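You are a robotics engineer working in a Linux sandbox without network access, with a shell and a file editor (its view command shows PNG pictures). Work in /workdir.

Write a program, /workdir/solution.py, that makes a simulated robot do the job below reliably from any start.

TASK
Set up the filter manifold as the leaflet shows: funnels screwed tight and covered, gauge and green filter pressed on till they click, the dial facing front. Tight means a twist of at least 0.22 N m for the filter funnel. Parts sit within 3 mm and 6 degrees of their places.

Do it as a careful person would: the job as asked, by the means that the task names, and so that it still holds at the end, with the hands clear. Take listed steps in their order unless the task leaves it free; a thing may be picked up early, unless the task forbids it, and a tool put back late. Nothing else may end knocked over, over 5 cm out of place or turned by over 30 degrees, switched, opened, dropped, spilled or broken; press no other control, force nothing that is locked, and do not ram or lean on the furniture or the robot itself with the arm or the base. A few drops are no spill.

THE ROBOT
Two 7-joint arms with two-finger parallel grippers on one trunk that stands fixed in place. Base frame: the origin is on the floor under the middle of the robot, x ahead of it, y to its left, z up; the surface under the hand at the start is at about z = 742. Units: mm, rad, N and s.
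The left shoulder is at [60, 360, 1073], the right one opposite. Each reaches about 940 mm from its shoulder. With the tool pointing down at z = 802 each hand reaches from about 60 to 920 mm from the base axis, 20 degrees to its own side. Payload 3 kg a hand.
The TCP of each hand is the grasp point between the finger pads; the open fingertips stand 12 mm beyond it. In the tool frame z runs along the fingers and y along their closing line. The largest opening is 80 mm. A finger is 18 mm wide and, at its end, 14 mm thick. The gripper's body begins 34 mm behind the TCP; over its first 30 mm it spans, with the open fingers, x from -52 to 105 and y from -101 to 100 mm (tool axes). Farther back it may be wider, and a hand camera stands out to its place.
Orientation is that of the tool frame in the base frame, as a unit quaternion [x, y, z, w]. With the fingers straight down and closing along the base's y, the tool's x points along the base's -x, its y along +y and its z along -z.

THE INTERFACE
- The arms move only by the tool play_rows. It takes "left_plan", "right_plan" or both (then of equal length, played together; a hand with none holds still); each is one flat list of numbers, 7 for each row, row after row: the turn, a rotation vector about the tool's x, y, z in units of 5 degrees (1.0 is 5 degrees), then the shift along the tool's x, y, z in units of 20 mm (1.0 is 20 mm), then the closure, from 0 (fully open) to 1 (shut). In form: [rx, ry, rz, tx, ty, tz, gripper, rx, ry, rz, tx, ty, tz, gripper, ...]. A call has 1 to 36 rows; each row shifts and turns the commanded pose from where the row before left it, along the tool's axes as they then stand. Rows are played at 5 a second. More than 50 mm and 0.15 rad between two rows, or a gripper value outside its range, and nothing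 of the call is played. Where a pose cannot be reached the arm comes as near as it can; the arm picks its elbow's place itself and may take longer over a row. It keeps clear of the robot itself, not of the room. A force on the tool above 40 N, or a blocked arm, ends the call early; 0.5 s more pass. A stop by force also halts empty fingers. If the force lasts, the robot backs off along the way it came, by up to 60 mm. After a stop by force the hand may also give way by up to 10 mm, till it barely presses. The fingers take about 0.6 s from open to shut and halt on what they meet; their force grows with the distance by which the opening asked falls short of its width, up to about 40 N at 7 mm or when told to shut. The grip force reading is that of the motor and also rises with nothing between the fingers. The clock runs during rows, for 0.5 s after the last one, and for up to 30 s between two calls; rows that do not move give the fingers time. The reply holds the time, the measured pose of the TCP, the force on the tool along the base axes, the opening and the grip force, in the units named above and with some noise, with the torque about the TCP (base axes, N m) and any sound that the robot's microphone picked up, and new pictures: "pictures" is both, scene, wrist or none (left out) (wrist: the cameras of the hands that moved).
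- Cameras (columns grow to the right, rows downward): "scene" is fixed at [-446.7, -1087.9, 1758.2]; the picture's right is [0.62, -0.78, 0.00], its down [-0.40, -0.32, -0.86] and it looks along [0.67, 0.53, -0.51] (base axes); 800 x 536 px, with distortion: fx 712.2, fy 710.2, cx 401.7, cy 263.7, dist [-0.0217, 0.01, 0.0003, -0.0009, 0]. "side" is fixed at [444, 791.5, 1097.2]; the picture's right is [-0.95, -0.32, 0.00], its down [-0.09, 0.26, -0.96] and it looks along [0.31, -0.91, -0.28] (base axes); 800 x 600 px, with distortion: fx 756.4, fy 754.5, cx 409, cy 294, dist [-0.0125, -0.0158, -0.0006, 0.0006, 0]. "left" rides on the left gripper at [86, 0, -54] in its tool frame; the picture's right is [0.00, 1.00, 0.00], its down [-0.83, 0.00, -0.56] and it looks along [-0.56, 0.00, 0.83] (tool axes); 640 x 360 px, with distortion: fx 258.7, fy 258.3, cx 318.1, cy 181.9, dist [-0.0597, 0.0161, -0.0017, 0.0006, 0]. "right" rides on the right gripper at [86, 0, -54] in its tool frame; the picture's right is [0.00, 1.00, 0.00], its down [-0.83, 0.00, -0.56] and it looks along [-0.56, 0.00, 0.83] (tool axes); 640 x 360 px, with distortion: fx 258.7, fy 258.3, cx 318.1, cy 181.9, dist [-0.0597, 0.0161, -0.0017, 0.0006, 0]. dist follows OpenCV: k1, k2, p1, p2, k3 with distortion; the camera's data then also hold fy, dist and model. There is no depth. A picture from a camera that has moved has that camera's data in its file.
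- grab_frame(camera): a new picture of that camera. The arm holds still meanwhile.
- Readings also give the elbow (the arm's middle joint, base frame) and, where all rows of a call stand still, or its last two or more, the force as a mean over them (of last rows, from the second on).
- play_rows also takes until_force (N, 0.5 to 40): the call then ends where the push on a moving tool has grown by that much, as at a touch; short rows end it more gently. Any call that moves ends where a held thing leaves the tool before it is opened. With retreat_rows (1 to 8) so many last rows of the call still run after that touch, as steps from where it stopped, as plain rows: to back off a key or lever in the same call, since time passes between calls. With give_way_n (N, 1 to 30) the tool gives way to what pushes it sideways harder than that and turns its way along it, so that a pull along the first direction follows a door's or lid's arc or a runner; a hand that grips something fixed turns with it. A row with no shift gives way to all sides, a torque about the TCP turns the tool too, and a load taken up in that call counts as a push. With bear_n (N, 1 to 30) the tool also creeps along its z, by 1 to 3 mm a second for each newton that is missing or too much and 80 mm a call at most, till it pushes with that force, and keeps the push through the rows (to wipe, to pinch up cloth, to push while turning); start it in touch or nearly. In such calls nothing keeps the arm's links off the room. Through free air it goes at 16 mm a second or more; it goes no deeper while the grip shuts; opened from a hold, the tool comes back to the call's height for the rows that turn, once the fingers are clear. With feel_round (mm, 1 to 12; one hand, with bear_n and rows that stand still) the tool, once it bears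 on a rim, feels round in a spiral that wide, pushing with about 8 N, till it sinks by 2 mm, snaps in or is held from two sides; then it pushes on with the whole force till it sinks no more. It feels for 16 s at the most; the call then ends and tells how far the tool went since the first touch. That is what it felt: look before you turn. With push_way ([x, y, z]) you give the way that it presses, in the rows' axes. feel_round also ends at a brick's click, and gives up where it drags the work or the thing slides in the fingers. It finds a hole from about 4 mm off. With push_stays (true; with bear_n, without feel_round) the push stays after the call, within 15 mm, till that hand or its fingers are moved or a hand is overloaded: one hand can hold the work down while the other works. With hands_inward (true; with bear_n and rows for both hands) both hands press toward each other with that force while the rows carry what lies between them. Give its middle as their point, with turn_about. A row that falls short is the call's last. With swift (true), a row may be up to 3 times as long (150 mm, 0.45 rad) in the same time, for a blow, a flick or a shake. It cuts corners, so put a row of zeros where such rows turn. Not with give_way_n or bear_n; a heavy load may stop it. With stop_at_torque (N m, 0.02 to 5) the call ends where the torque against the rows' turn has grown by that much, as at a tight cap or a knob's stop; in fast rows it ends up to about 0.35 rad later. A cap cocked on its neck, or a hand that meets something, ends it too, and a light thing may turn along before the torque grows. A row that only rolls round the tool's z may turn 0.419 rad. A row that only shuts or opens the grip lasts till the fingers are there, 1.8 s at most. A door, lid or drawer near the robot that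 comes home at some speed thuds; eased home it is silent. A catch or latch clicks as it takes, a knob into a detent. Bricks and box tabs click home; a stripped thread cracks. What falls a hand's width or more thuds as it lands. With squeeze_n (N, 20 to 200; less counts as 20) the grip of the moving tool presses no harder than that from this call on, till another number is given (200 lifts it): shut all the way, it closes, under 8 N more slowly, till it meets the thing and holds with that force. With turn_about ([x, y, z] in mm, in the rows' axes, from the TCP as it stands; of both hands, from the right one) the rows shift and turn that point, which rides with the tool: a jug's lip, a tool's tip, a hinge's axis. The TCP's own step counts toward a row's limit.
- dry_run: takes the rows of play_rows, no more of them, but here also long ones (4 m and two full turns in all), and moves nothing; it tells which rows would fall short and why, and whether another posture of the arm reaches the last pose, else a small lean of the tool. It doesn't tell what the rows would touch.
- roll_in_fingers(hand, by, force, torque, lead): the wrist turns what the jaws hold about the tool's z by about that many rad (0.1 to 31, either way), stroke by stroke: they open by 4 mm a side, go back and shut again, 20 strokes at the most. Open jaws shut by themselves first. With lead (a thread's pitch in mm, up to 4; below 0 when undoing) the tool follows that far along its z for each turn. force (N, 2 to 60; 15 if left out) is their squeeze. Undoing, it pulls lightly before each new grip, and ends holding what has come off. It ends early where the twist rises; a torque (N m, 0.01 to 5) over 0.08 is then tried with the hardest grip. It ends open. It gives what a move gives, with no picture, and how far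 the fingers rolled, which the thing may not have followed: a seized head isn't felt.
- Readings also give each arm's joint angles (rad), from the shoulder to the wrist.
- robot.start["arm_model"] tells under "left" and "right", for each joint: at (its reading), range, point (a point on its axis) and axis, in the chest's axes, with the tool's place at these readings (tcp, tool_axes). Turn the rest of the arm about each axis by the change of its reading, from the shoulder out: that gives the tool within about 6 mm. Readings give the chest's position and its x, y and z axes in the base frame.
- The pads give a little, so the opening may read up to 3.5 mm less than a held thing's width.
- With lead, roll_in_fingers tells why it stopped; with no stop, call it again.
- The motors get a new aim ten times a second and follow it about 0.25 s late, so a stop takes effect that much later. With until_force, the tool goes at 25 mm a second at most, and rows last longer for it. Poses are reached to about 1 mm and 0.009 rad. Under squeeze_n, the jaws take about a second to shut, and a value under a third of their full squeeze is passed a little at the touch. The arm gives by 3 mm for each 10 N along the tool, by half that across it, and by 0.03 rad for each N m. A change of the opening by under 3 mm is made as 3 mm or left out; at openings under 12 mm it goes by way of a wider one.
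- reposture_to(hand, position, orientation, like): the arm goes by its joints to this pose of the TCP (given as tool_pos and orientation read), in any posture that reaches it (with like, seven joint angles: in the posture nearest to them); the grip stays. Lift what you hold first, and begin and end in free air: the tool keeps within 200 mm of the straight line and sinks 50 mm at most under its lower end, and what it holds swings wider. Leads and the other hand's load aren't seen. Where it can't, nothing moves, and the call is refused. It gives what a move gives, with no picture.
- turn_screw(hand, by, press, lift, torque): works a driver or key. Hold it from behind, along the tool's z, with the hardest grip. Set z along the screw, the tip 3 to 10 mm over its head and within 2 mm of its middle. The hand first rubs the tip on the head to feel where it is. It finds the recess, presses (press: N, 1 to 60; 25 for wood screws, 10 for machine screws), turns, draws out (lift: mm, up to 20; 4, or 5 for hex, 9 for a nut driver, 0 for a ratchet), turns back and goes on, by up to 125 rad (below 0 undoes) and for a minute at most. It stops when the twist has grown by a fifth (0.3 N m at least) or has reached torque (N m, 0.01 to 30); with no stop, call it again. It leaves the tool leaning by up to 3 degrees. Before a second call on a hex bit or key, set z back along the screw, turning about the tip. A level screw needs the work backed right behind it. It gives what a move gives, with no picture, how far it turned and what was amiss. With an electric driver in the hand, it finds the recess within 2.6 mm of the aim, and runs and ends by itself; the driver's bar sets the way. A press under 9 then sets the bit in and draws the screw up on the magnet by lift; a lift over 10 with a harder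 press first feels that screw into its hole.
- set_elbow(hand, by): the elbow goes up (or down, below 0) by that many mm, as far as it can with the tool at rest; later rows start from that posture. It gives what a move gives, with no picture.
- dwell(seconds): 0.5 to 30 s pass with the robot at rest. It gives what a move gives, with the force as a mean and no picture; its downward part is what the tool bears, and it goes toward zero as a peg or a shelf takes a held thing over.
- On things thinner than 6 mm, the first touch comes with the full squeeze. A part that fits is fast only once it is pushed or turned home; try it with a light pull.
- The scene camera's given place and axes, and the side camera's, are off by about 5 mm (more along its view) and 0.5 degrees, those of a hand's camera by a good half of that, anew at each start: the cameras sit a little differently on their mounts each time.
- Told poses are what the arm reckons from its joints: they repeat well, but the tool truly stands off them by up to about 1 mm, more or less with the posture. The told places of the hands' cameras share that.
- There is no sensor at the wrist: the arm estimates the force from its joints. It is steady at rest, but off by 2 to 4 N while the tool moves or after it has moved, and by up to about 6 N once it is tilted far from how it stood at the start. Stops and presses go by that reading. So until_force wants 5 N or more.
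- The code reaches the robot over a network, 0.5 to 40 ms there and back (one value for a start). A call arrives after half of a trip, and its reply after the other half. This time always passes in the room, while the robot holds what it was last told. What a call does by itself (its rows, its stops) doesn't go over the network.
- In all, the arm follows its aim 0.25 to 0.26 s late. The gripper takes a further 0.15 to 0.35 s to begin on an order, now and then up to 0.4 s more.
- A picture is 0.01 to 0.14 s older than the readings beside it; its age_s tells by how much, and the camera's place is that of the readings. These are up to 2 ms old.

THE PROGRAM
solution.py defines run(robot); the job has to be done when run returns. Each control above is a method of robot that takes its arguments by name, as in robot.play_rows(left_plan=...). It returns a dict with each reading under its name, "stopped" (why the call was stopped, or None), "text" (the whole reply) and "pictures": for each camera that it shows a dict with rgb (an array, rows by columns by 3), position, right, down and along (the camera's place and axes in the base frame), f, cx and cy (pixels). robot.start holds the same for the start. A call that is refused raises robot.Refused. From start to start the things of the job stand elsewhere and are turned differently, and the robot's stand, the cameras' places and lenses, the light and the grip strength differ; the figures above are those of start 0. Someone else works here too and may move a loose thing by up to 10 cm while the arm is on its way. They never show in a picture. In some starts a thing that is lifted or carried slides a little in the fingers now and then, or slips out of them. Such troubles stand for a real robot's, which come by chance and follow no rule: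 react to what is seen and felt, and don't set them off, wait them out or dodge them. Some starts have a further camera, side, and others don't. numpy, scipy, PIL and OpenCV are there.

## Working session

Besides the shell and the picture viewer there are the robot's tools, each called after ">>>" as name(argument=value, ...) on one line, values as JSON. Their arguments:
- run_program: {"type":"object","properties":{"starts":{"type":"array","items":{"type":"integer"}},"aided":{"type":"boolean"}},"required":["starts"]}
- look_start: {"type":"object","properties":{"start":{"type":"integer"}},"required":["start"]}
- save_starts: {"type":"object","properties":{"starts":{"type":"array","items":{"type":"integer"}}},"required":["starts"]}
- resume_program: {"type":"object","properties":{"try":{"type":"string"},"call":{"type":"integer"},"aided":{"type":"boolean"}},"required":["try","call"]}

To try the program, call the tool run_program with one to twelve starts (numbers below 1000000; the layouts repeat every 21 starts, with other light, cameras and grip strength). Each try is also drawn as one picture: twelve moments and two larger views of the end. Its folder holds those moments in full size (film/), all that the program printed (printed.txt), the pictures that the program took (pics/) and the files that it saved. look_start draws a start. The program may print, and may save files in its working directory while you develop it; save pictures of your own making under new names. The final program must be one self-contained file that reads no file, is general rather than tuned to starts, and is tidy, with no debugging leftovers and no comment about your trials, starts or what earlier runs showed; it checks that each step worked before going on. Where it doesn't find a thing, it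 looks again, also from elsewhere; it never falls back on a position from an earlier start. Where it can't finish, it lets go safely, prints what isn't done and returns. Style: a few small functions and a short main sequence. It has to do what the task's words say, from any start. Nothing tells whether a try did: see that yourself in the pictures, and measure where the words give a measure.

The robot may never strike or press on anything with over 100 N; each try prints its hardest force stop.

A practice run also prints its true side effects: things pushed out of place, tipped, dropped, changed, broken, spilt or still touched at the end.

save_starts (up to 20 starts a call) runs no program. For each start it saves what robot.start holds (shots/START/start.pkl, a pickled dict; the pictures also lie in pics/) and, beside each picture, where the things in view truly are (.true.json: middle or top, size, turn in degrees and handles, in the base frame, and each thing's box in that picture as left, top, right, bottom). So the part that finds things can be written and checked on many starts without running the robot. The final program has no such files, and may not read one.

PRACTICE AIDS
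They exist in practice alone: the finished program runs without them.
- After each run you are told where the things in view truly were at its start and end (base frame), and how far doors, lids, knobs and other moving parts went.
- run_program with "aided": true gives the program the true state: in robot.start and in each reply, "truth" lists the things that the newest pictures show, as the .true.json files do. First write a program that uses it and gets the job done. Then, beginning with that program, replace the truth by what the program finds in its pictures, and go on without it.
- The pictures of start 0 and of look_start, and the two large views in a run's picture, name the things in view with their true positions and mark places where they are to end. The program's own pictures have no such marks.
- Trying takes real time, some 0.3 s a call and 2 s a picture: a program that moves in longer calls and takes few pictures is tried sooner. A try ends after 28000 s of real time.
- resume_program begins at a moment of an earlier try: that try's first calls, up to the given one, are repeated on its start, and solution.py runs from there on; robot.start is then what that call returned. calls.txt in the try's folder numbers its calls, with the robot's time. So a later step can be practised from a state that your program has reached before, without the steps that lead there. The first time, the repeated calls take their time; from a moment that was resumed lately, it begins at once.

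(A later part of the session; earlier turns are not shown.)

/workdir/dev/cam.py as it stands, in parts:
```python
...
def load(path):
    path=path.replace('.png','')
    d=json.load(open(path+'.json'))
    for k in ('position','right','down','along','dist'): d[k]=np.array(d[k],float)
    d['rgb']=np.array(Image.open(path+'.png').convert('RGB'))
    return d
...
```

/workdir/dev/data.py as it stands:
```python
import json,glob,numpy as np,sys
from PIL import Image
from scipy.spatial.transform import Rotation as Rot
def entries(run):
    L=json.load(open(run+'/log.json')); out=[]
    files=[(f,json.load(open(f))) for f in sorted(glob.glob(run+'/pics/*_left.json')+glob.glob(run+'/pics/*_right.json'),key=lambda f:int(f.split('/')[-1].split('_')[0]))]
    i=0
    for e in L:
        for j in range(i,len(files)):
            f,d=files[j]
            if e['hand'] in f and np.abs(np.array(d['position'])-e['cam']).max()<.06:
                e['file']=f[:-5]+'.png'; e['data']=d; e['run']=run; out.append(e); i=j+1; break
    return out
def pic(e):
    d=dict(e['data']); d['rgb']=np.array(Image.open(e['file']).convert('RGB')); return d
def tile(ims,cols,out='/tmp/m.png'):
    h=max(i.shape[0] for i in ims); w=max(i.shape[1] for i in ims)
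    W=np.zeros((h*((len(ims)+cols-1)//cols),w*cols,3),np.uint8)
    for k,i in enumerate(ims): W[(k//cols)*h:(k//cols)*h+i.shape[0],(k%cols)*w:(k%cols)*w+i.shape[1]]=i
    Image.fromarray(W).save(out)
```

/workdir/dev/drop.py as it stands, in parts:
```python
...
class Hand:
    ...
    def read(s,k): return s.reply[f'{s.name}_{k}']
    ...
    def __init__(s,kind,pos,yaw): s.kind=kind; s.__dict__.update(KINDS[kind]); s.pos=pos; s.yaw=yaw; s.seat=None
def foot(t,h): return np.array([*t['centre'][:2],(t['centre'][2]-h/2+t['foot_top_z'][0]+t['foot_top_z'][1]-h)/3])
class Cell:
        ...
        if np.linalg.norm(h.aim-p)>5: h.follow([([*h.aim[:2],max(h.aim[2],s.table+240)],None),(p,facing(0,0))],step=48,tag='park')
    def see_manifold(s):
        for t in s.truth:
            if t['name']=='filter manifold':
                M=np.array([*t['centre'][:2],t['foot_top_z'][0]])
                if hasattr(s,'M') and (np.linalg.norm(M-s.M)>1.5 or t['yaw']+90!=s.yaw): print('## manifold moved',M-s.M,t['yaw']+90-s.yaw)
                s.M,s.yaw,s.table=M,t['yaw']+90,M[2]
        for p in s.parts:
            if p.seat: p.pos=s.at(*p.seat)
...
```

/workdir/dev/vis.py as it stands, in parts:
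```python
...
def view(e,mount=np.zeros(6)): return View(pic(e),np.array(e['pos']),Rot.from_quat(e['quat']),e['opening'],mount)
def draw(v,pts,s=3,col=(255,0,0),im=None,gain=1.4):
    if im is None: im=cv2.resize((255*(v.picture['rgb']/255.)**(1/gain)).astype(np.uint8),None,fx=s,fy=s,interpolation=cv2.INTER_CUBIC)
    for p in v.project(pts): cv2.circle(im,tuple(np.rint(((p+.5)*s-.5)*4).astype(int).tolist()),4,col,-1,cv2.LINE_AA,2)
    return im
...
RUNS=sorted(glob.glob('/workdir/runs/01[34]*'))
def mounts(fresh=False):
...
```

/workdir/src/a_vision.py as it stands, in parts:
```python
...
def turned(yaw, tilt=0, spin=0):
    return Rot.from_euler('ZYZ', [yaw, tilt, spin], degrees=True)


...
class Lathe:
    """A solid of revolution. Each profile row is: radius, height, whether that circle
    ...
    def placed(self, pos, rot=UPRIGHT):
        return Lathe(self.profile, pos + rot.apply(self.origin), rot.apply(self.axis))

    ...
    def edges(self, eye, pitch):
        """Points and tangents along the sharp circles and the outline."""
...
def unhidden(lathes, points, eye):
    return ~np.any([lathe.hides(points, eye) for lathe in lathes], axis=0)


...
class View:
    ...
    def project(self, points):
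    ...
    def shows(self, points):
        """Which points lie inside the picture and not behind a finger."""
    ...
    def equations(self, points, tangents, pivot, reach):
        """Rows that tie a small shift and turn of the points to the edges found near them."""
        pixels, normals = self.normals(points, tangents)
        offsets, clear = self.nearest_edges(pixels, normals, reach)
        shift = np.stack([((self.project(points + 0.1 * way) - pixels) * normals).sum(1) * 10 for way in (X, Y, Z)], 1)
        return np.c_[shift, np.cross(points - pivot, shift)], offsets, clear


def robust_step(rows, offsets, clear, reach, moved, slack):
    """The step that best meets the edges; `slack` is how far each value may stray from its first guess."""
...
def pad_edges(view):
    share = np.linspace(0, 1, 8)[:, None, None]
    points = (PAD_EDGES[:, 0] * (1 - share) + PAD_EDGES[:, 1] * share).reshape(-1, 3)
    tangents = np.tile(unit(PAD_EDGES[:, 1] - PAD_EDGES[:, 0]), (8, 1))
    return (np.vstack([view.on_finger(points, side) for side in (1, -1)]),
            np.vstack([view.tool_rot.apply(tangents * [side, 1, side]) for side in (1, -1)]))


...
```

View /tmp/m.png

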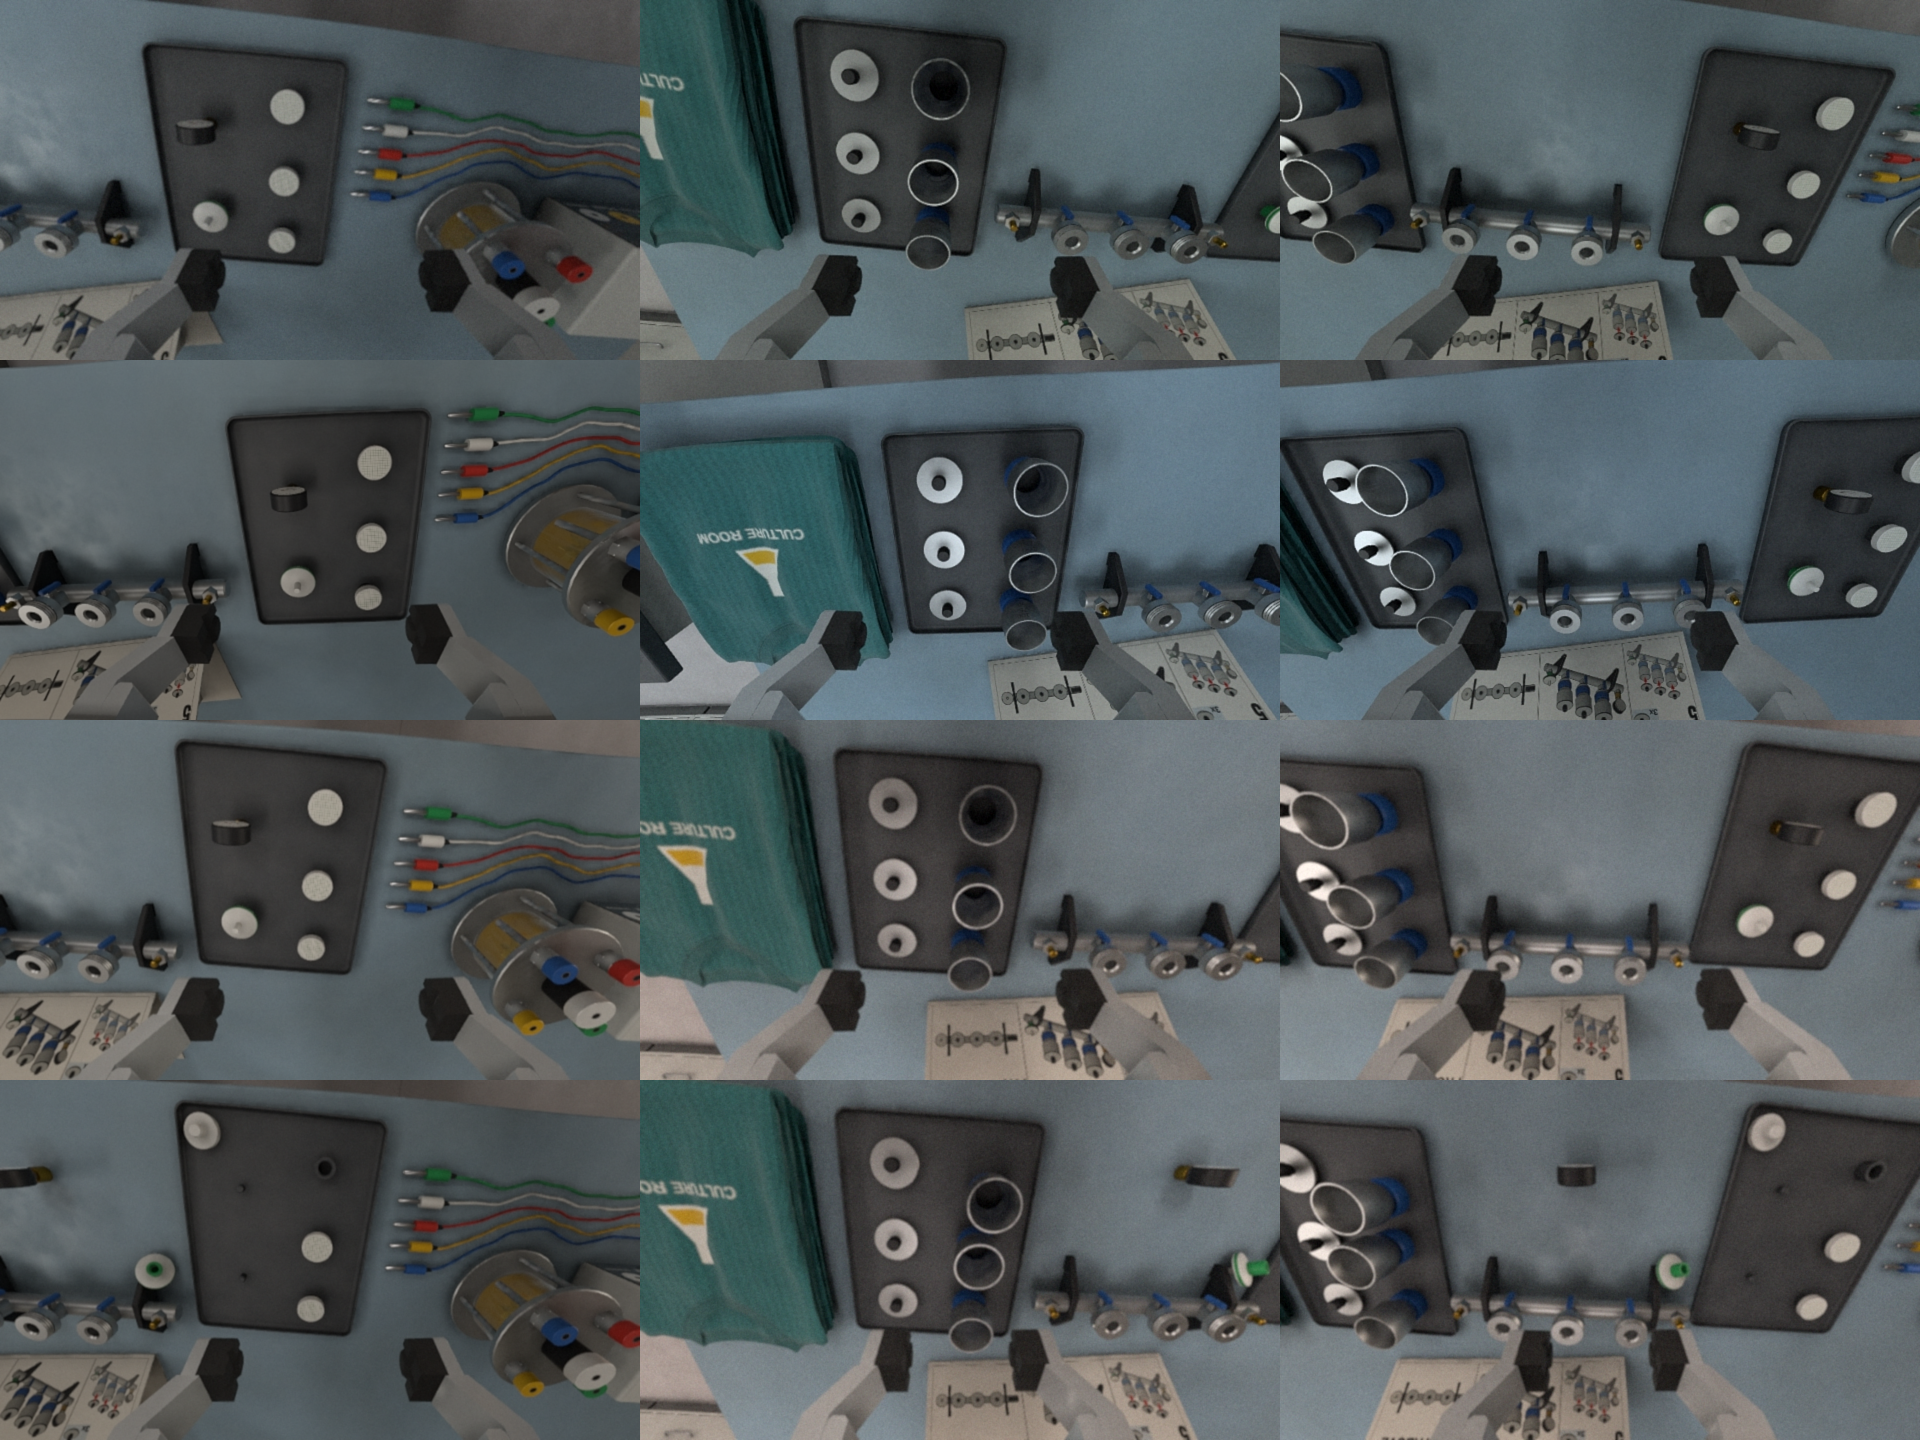

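View /tmp/m2.png

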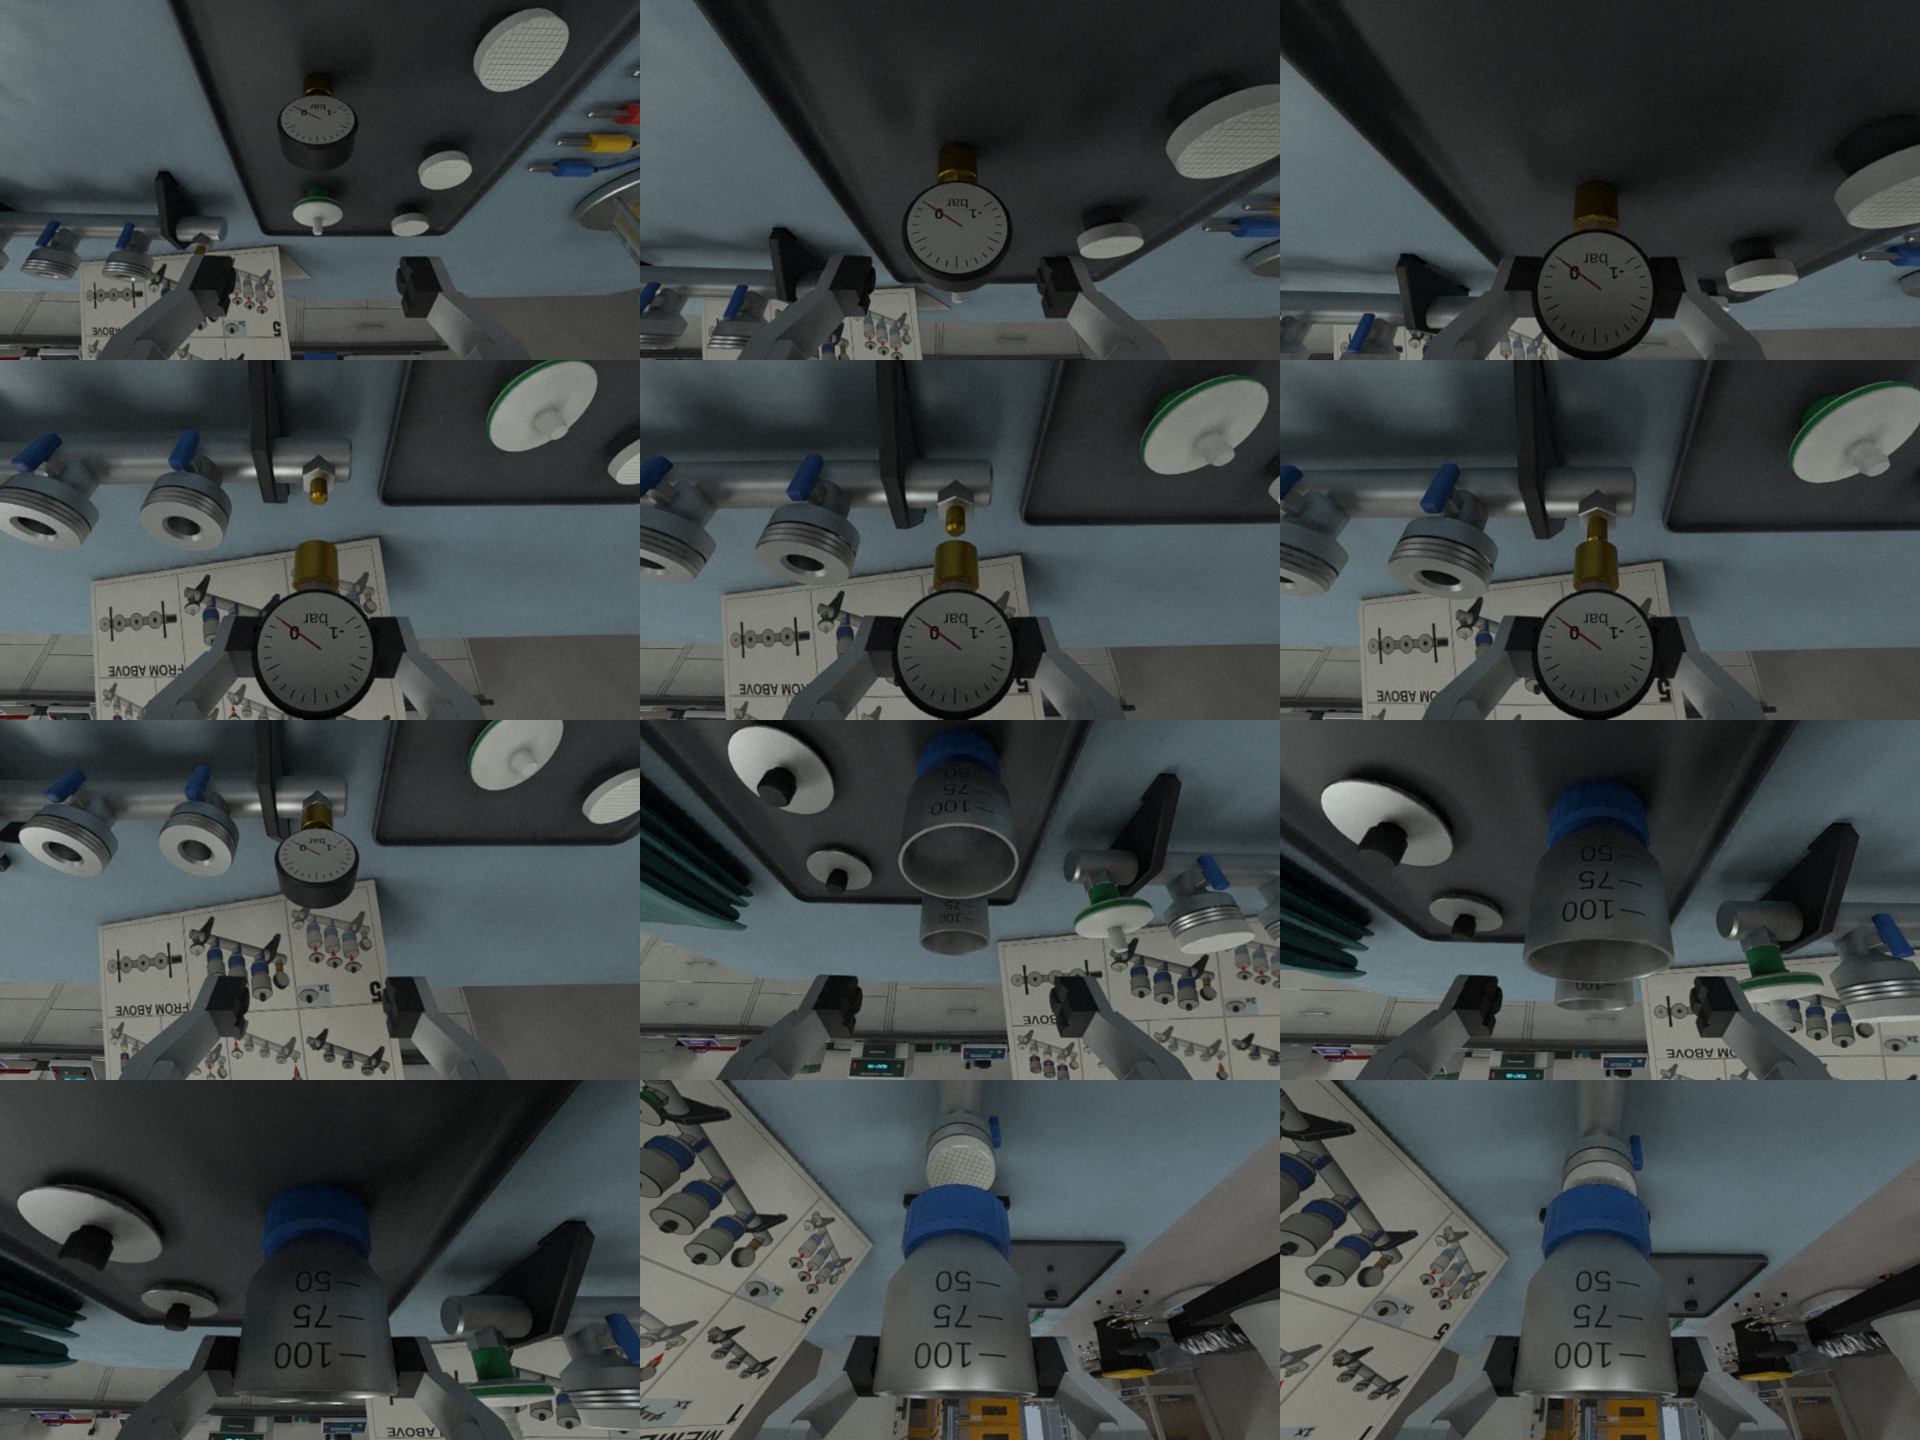

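```bash
cd /workdir && cat > /tmp/a.py <<'E'
exec(open('dev/vis.py').read())
M=mounts()
NAMES={'gauge':('vacuum gauge',67),'filter':('pump guard filter',48),'support':('membrane support',26),'funnel':('filter funnel',80),'cover':('funnel cover',29)}
ims=[]
for r in ['/workdir/runs/013_start2','/workdir/runs/013_start15']:
    E=entries(r)
    for k,(name,H) in NAMES.items():
        e=[e for e in E if e['tag']=='above '+k][-1]
        v=view(e,M[r,e['hand']])
        t=min([t for t in e['truth'] if t['name']==name],key=lambda t:np.linalg.norm(np.array(t['centre'])-e['pos']))
        o=np.array(t['centre'])-Z*H/2
        im=draw(v,np.zeros((0,3)),s=2.2 if k in('funnel','gauge') else 2.4,gain=1.6)
        s=im.shape[1]/640
        u=(v.project(np.array(t['centre']))*s).astype(int)
        im=np.pad(im,((300,300),(300,300),(0,0)))[u[1]+50:u[1]+550,u[0]+110:u[0]+490][::-1,::-1]
        ims.append(im)
tile(ims,5)
E
python3 /tmp/a.py
```

```text
(no output)
```

View /tmp/m.png

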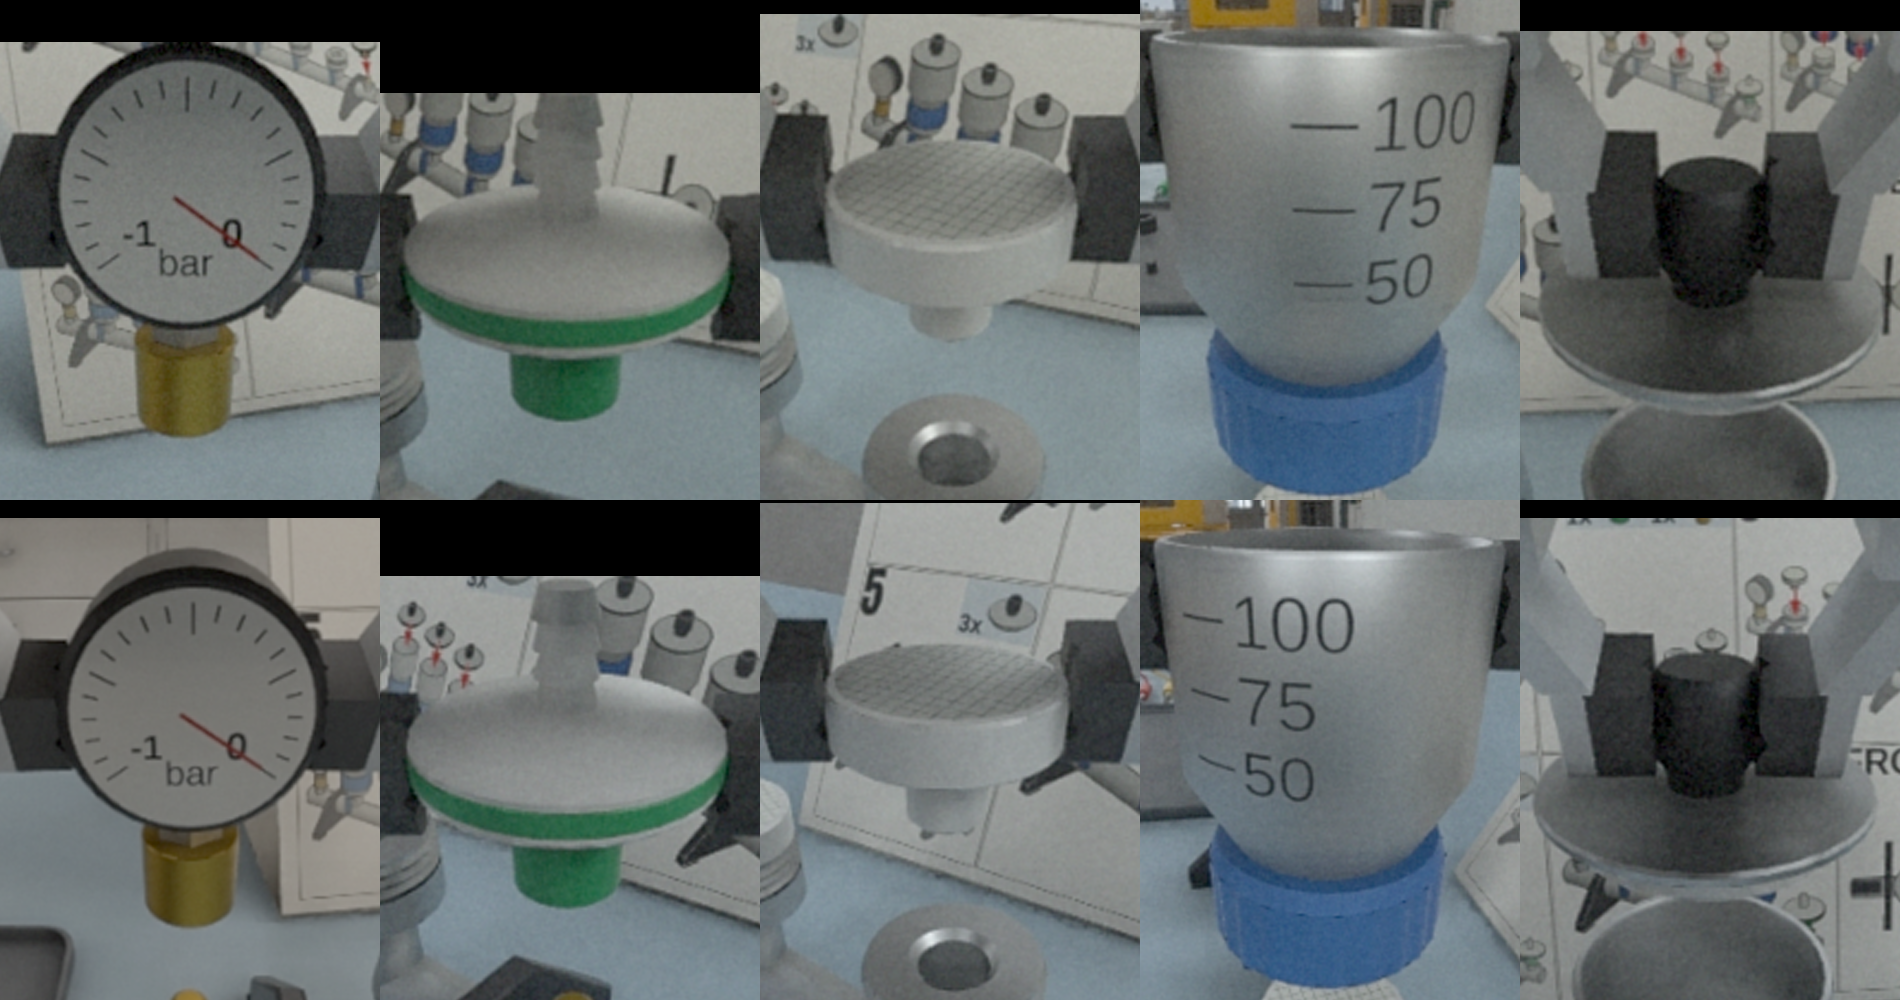

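```bash
cd /workdir && cat > dev/models0.py <<'E'
P={}
P['socket']=[(0,0,0),(9.5,0,1,'brass'),(9.5,19.5,1),(6,20,0),(6,24,0)]
P['dial']=[(0,-10,0,'black'),(22,-10,1,'black'),(22,10,1),(19.8,10,1,'white'),(0,10,0)]
P['filter']=[(0,0,0),(9.5,0,1,'green'),(9.5,17,1,'white'),(24.5,21,0),(25,22.5,1,'green'),(25,26,1),(24.5,27,0,'white'),(14,30.5,0,'white'),(4.5,32,0,'white'),(4.3,48,1),(0,48,0)]
P['support']=[(0,0,0),(6.5,0,1),(7,16,0,'white'),(20,16,1,'white'),(20,26,1,'white'),(0,26,0)]
P['funnel']=[(21,12,0),(21,0,0),(25,0,1,'blue'),(25.5,22,1),(21,22,1,'steel'),(29,40,0,'steel'),(29,80,1),(27,80,1),(27,40,0),(18,22,0),(21,12,0)]
P['cover']=[(0,0,0,'steel'),(26,0,0),(26,5,0),(30,5,1),(30,7,1,'steel'),(6.5,8,1,'black'),(6.5,13,0),(8.5,17,0,'black'),(8.5,28.5,1,'black'),(0,29,0)]
P['station']=[(10.5,45,0),(10.5,62,0),(21,70,1),(21,80,1),(20,80,0),(20,90,1,'steel'),(10,90,1),(7.5,87.5,1),(7.5,74,0),(0,74,0)]
P['nipple']=[(8,48,0),(8,56,0),(4.5,56,0,'brass'),(4.5,67.5,0),(3,70,1),(0,70,0)]
P['pipe']=[(0,-172,0),(14,-172,1),(14,172,1),(0,172,0)]
P['lever']=[(0,44,0),(3,44,0,'blue'),(3,68,0),(0,68,0)]
def model(k,P=P):
    if k=='gauge': return [Lathe(P['socket']),Lathe(P['dial'],45*Z,-X)]
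    if k=='manifold': return [Lathe(P['station'],y*Y) for y in (-81.5,0,81.5)]+[Lathe(P['nipple'],y*Y) for y in (-152,152)]+[Lathe(P['pipe'],34*Z,Y)]
    return [Lathe(P[k])]
NAMES={'vacuum gauge':('gauge',67),'pump guard filter':('filter',48),'membrane support':('support',26),'filter funnel':('funnel',80),'funnel cover':('cover',29),'filter manifold':('manifold',90)}
def things(e):
    out=[]
    for t in e['truth']:
        if t['name'] in NAMES:
            k,h=NAMES[t['name']]
            out.append((k,np.array([*t['centre'][:2],(t['centre'][2]-h/2+t['foot_top_z'][0]+t['foot_top_z'][1]-h)/3]),turned(t['yaw']+90),t))
    return out
def outline(ls,v,others=(),pitch=2.5):
    p,t=map(np.vstack,zip(*[l.edges(v.eye,pitch) for l in ls]))
    ok=unhidden(list(ls)+list(others),p,v.eye)&v.shows(p)
    return p[ok],t[ok]
E
cat > /tmp/a.py <<'E'
exec(open('dev/vis.py').read()); exec(open('dev/models0.py').read())
M=mounts()
ims=[]
r='/workdir/runs/013_start2'; E=entries(r)
import time
for tag,i in (('above gauge',0),('above support',0),('hover filter',3),('over funnel',1)):
    e=[e for e in E if e['tag']==tag][i]; v=view(e,M[r,e['hand']]); im=None
    T=[[l.placed(p,R) for l in model(k)] for k,p,R,t in things(e)]
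    t0=time.time()
    for ls in T: im=draw(v,outline(ls,v,sum([o for o in T if o is not ls],[]))[0],s=1.5,im=im)
    print(time.time()-t0)
    ims.append(im[::-1,::-1])
tile(ims,2)
E
python3 /tmp/a.py
```

```text
0.06607484817504883
0.057572364807128906
0.05705833435058594
0.05856657028198242
```

View /tmp/m.png

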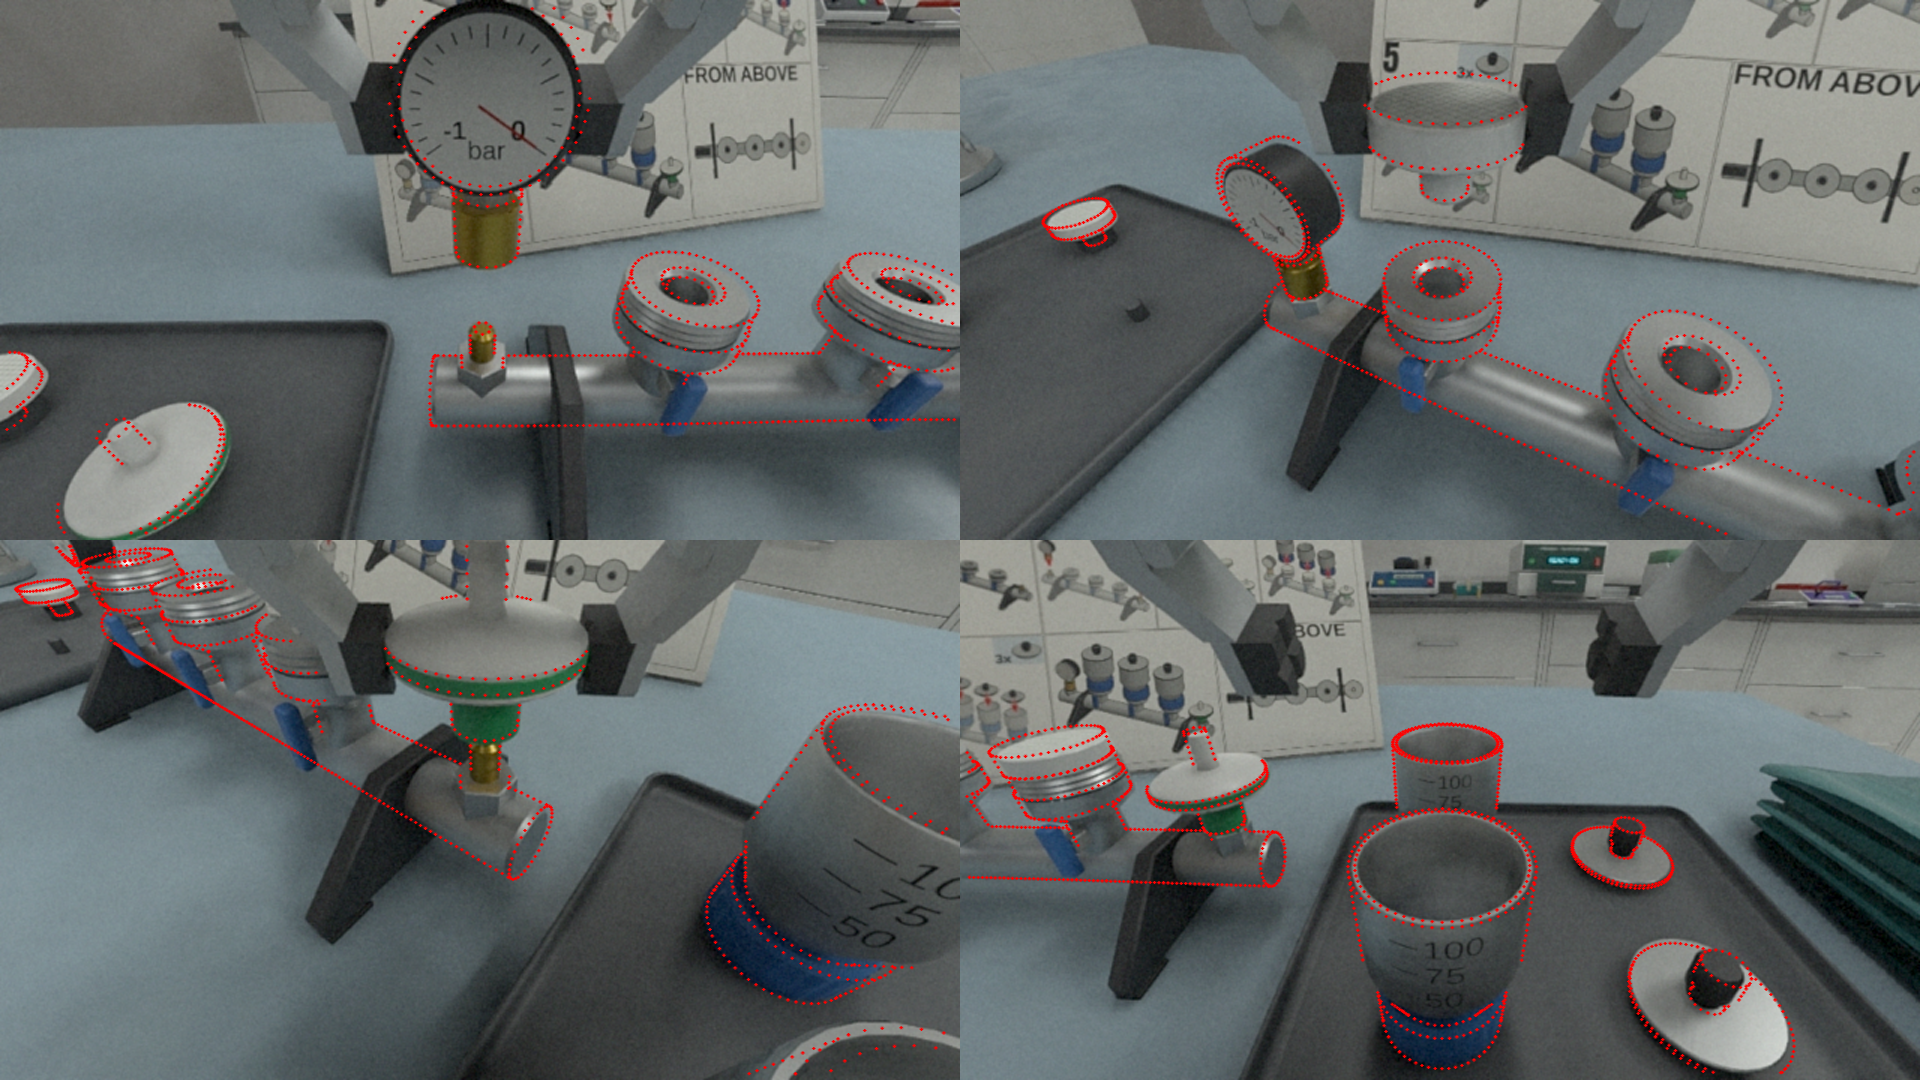

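```bash
cd /workdir && cat > dev/bundle.py <<'E'
exec(open('/workdir/dev/vis.py').read()); exec(open('/workdir/dev/models0.py').read())
import copy,time
from multiprocessing import Pool
cv2.setNumThreads(0)
M=mounts()
if os.path.exists('/tmp/bundle.pkl') and 'cont' in sys.argv:
    P_,M,PAD_EDGES=pickle.load(open('/tmp/bundle.pkl','rb'))
    if 'newshape' not in sys.argv: P.update(P_)
keys=[(k,i,j) for k in P for i in range(len(P[k])) for j in (0,1) if P[k][i][0]>0]
uses={'gauge':('socket','dial'),'manifold':('station','nipple','pipe')}
cams=list(M); NS=len(keys); NP=24; N=NS+NP+6*len(cams)
P0=copy.deepcopy(P); PAD0=PAD_EDGES.copy()
def bump(P,key,d):
    k,i,j=key; Q=dict(P); Q[k]=list(P[k]); row=list(Q[k][i]); row[j]+=d; Q[k][i]=tuple(row); return Q
def work(a):
    global PAD_EDGES
    r,P,M,PAD_EDGES=a
    A=np.zeros((N,N)); b=np.zeros(N); stats=[]
    for n,e in enumerate(entries(r)):
        tag=e['tag'].split()[0]
        if tag in('touch','screw','final') or (tag=='hover' and n%2): continue
        ci=NS+NP+6*cams.index((r,e['hand'])); v=view(e,M[r,e['hand']]); Rt=np.kron(np.eye(2),v.tool_rot.as_matrix())
        if tag in('survey','over','find','done'):
            p,t=pad_edges(v); rows,off,w=v.equations(p,t,v.eye,1.5); J=np.zeros((len(p),N)); J[:,ci:ci+6]=-rows@Rt
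            keep=PAD_EDGES
            for q in range(NP):
                PAD_EDGES=keep.copy(); PAD_EDGES.flat[q]+=1; J[:,NS+q]=((pad_edges(v)[0]-p)*rows[:,:3]).sum(1)
            PAD_EDGES=keep; w=w/(1+(off/.8)**2)*.03
            A+=J.T*w@J; b+=J.T*w@off
        T=[(k,p,R,t) for k,p,R,t in things(e) if t['tilt']<=3]
        L=[[l.placed(p,R) for l in model(k,P)] for k,p,R,t in T]
        for (k,p0,R0,t),ls in zip(T,L):
            if k=='manifold':
                if any(q[0]=='funnel' and q[1][2]>p0[2]+60 for q in T): continue
                if min(np.linalg.norm(l.origin+80*Z-v.eye) for l in ls)>230 and tag!='survey': continue
            elif np.linalg.norm(t['centre']-v.eye)>230: continue
            others=sum([o for o in L if o is not ls],[]); x=np.zeros(6)
            held=np.linalg.norm(np.array(t['centre'])-v.tool_pos)<40
            slack=np.array([.6,.6,.6]+[.02 if held else .002 if k=='manifold' else .008]*2+[.008])*2
            for reach in (3,2,1.3,1):
                p,R=p0+x[:3],Rot.from_rotvec(x[3:])*R0
                ls=[l.placed(p,R) for l in model(k,P)]
                pts,tan=map(np.vstack,zip(*[l.edges(v.eye,2.5) for l in ls]))
                ok=unhidden(ls+others,pts,v.eye)&v.shows(pts)
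                if k=='support' and not held: ok&=pts[:,2]>p[2]+15.5
                if ok.sum()<25: break
                rows,off,clear=v.equations(pts[ok],tan[ok],p,reach)
                dx=robust_step(rows,off,clear,reach,x,slack)
                if reach>1: x=x+dx
            else:
                w=clear/(1+((off-rows@dx)/.7)**2); J=np.zeros((len(off),N))
                J[:,ci:ci+6]=-np.c_[rows[:,:3],np.cross(pts[ok]-v.eye,rows[:,:3])]@Rt
                for q,key in enumerate(keys):
                    if key[0] in uses.get(k,(k,)):
                        p2=np.vstack([l.placed(p,R).edges(v.eye,2.5)[0] for l in model(k,bump(P,key,1e-4))])
                        if p2.shape==pts.shape: J[:,q]=((p2-pts)[ok]*rows[:,:3]).sum(1)*1e4
                Pi=np.diag(1/slack**2); H=np.linalg.inv(rows.T*w@rows+Pi); C=J.T*w@rows; g=rows.T*w@off-Pi@x
                A+=J.T*w@J-C@H@C.T; b+=J.T*w@off-C@H@g
                c=p0+x[:3]+dx[:3]+np.cross((x+dx)[3:],t['centre']-p0)
                stats.append((k,tag,*v.tool_rot.inv().apply(c-p0),w.mean()))
    return A,b,stats
for it in range(int(sys.argv[1])):
    t0=time.time()
    with Pool(2) as pool: res=pool.map(work,[(r,P,M,PAD_EDGES) for r in RUNS],1)
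    A=sum(r[0] for r in res); b=sum(r[1] for r in res); S=sum([r[2] for r in res],[])
    cur=np.r_[[P[k][i][j]-P0[k][i][j] for k,i,j in keys],(PAD_EDGES-PAD0).ravel(),np.ravel([M[c] for c in cams])]
    pr=1/np.r_[[.3]*NS,[.6]*NP,([4]*3+[.005]*3)*len(cams)]**2
    d=np.linalg.solve(A+np.diag(pr),b-pr*cur)
    for q,key in enumerate(keys): P=bump(P,key,d[q])
    PAD_EDGES=PAD_EDGES+d[NS:NS+NP].reshape(4,2,3)
    for i,c in enumerate(cams): M[c]=M[c]+d[NS+NP+6*i:][:6]
    print('it',it,round(time.time()-t0),[(k,np.mean([s[2:] for s in S if s[0]==k],0).round(2).tolist()) for k in('gauge','filter','support','funnel','cover','manifold')],np.std([s[2:5] for s in S],0),flush=True)
    pickle.dump((P,M,PAD_EDGES),open('/tmp/bundle.pkl','wb'))
for k in P: print(k,[(round(float(r[0]),1),round(float(r[1]),1),*r[2:]) for r in P[k]])
print(PAD_EDGES.round(1).tolist())
for c in cams: print(c[0][-8:],c[1],M[c][:3],np.degrees(M[c][3:]))
print(np.mean([M[c] for c in cams],0)*[1,1,1,57,57,57],np.std([M[c] for c in cams],0)*[1,1,1,57,57,57])
E
OMP_NUM_THREADS=1 OPENBLAS_NUM_THREADS=1 python3 dev/bundle.py 6
```

```text
it 0 27 [('gauge', [-0.68, 0.2, 2.66, 0.47]), ('filter', [-0.32, 0.15, 0.73, 0.54]), ('support', [-0.1, -0.15, 2.04, 0.58]), ('funnel', [-0.79, 0.03, 1.89, 0.42]), ('cover', [-1.58, -0.1, 1.39, 0.5]), ('manifold', [-0.42, 0.05, 2.15, 0.46])] [0.94 0.64 1.24]
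it 1 27 [('gauge', [-0.25, 0.09, 1.17, 0.58]), ('filter', [-0.18, 0.13, -0.02, 0.63]), ('support', [-0.3, -0.05, 0.73, 0.67]), ('funnel', [-0.34, -0.03, 0.74, 0.48]), ('cover', [-0.46, -0.1, 0.2, 0.57]), ('manifold', [-0.11, 0.06, 0.8, 0.51])] [0.49 0.45 0.76]
it 2 27 [('gauge', [0.2, 0.03, 0.47, 0.6]), ('filter', [-0.13, 0.13, -0.01, 0.64]), ('support', [-0.17, 0.0, 0.21, 0.71]), ('funnel', [-0.22, -0.01, 0.24, 0.5]), ('cover', [-0.18, -0.08, -0.08, 0.6]), ('manifold', [0.13, 0.07, 0.42, 0.53])] [0.44 0.42 0.65]
it 3 28 [('gauge', [0.3, -0.0, 0.33, 0.62]), ('filter', [-0.09, 0.13, -0.03, 0.64]), ('support', [-0.09, 0.01, 0.12, 0.73]), ('funnel', [-0.22, 0.02, 0.25, 0.51]), ('cover', [-0.12, -0.07, -0.12, 0.61]), ('manifold', [0.23, 0.04, 0.33, 0.54])] [0.45 0.41 0.56]
it 4 28 [('gauge', [0.32, -0.01, 0.28, 0.63]), ('filter', [-0.07, 0.13, -0.01, 0.64]), ('support', [-0.02, -0.01, 0.07, 0.75]), ('funnel', [-0.23, 0.05, 0.21, 0.54]), ('cover', [-0.09, -0.06, -0.13, 0.62]), ('manifold', [0.26, 0.02, 0.31, 0.54])] [0.45 0.41 0.51]
it 5 27 [('gauge', [0.32, -0.03, 0.24, 0.65]), ('filter', [-0.02, 0.13, -0.04, 0.65]), ('support', [-0.0, -0.02, 0.05, 0.76]), ('funnel', [-0.21, 0.06, 0.14, 0.54]), ('cover', [-0.05, -0.06, -0.16, 0.64]), ('manifold', [0.29, 0.02, 0.3, 0.54])] [0.45 0.41 0.49]
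socket [(0.0, 0.0, 0), (9.8, 0.3, 1, 'brass'), (9.7, 18.7, 1), (6.1, 20.0, 0), (6.0, 24.0, 0)]
dial [(0.0, -10.0, 0, 'black'), (21.7, -8.7, 1, 'black'), (21.6, 9.2, 1), (19.4, 10.2, 1, 'white'), (0.0, 10.0, 0)]
filter [(0.0, 0.0, 0), (9.9, -0.4, 1, 'green'), (9.7, 17.4, 1, 'white'), (24.6, 20.8, 0), (25.1, 22.7, 1, 'green'), (25.0, 26.6, 1), (24.7, 27.7, 0, 'white'), (14.0, 30.4, 0, 'white'), (4.9, 32.0, 0, 'white'), (4.1, 47.4, 1), (0.0, 48.0, 0)]
support [(0.0, 0.0, 0), (7.1, 0.3, 1), (7.5, 16.0, 0, 'white'), (20.0, 16.0, 1, 'white'), (19.9, 25.0, 1, 'white'), (0.0, 26.0, 0)]
funnel [(21.0, 12.0, 0), (21.0, 0.0, 0), (25.7, 0.1, 1, 'blue'), (25.8, 23.5, 1), (20.1, 22.5, 1, 'steel'), (29.1, 39.4, 0, 'steel'), (28.6, 79.3, 1), (26.9, 79.2, 1), (27.0, 40.0, 0), (18.0, 22.0, 0), (21.0, 12.0, 0)]
cover [(0.0, 0.0, 0, 'steel'), (25.9, 0.0, 0), (26.0, 5.0, 0), (29.5, 7.5, 1), (29.7, 8.1, 1, 'steel'), (6.9, 8.6, 1, 'black'), (6.2, 13.5, 0), (9.2, 16.9, 0, 'black'), (8.2, 28.6, 1, 'black'), (0.0, 29.0, 0)]
station [(11.0, 45.0, 0), (10.9, 62.4, 0), (20.8, 69.9, 1), (21.0, 79.8, 1), (21.2, 80.2, 0), (19.8, 90.0, 1, 'steel'), (10.1, 90.0, 1), (8.2, 87.8, 1), (7.5, 74.0, 0), (0.0, 74.0, 0)]
nipple [(8.4, 48.0, 0), (8.8, 56.0, 0), (4.8, 56.0, 0, 'brass'), (4.6, 67.5, 0), (3.4, 69.9, 1), (0.0, 70.0, 0)]
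pipe [(0.0, -172.0, 0), (13.9, -170.2, 1), (13.9, 170.2, 1), (0.0, 172.0, 0)]
lever [(0.0, 44.0, 0), (3.0, 44.0, 0, 'blue'), (3.0, 68.0, 0), (0.0, 68.0, 0)]
[[[8.8, 9.3, 10.0], [8.9, 9.4, -1.5]], [[8.0, 0.5, 10.7], [8.0, 8.0, 10.8]], [[-9.4, 6.5, -4.6], [-9.3, 1.0, -4.5]], [[7.0, 8.4, -4.8], [-7.0, 8.4, -4.7]]]
3_start0 left [-3.14  1.21  2.79] [ 0.14 -0.04 -0.35]
3_start0 right [-0.16 -4.79 -2.87] [0.09 0.23 0.13]
_start15 left [-0.12  1.83 -5.73] [ 0.   -0.04  0.04]
_start15 right [ 3.52 -0.03 -4.35] [ 0.22 -0.18 -0.01]
3_start2 left [-1.94 -2.83 -1.46] [ 0.18 -0.01 -0.19]
3_start2 right [ 2.14  1.17 -2.13] [0.22 0.06 0.06]
3_start4 left [-0.06 -1.68  4.12] [-0.09  0.18  0.01]
3_start4 right [ 0.08 -0.89 -3.42] [-0.06 -0.05 -0.01]
4_start1 left [ 0.36 -0.91  3.29] [ 0.31 -0.33 -0.04]
4_start1 right [-1.19  1.37  1.74] [-0.08  0.14  0.06]
_start10 left [ 2.25 -3.65 -2.86] [0.01 0.15 0.13]
_start10 right [-2.51 -1.52  1.88] [0.   0.12 0.25]
_start12 left [ 0.95 -0.17 -2.77] [ 0.08 -0.14 -0.32]
_start12 right [0.68 3.62 0.79] [ 0.23  0.33 -0.11]
4_start3 left [ 0.   -1.82  1.6 ] [-0.   -0.5   0.07]
4_start3 right [-0.67 -1.25 -3.04] [-0.12 -0.06  0.09]
4_start5 left [0.85 0.34 3.08] [-0.1  -0.01 -0.13]
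4_start5 right [-0.45  1.74  4.59] [-0.35  0.08 -0.12]
4_start7 left [ 0.53  0.32 -1.57] [ 0.02  0.07 -0.14]
4_start7 right [ 1.26 -1.27  1.51] [-0.06  0.42  0.48]
[ 0.12 -0.46 -0.24  0.03  0.02 -0.  ] [1.55 1.97 3.02 0.15 0.21 0.18]
```

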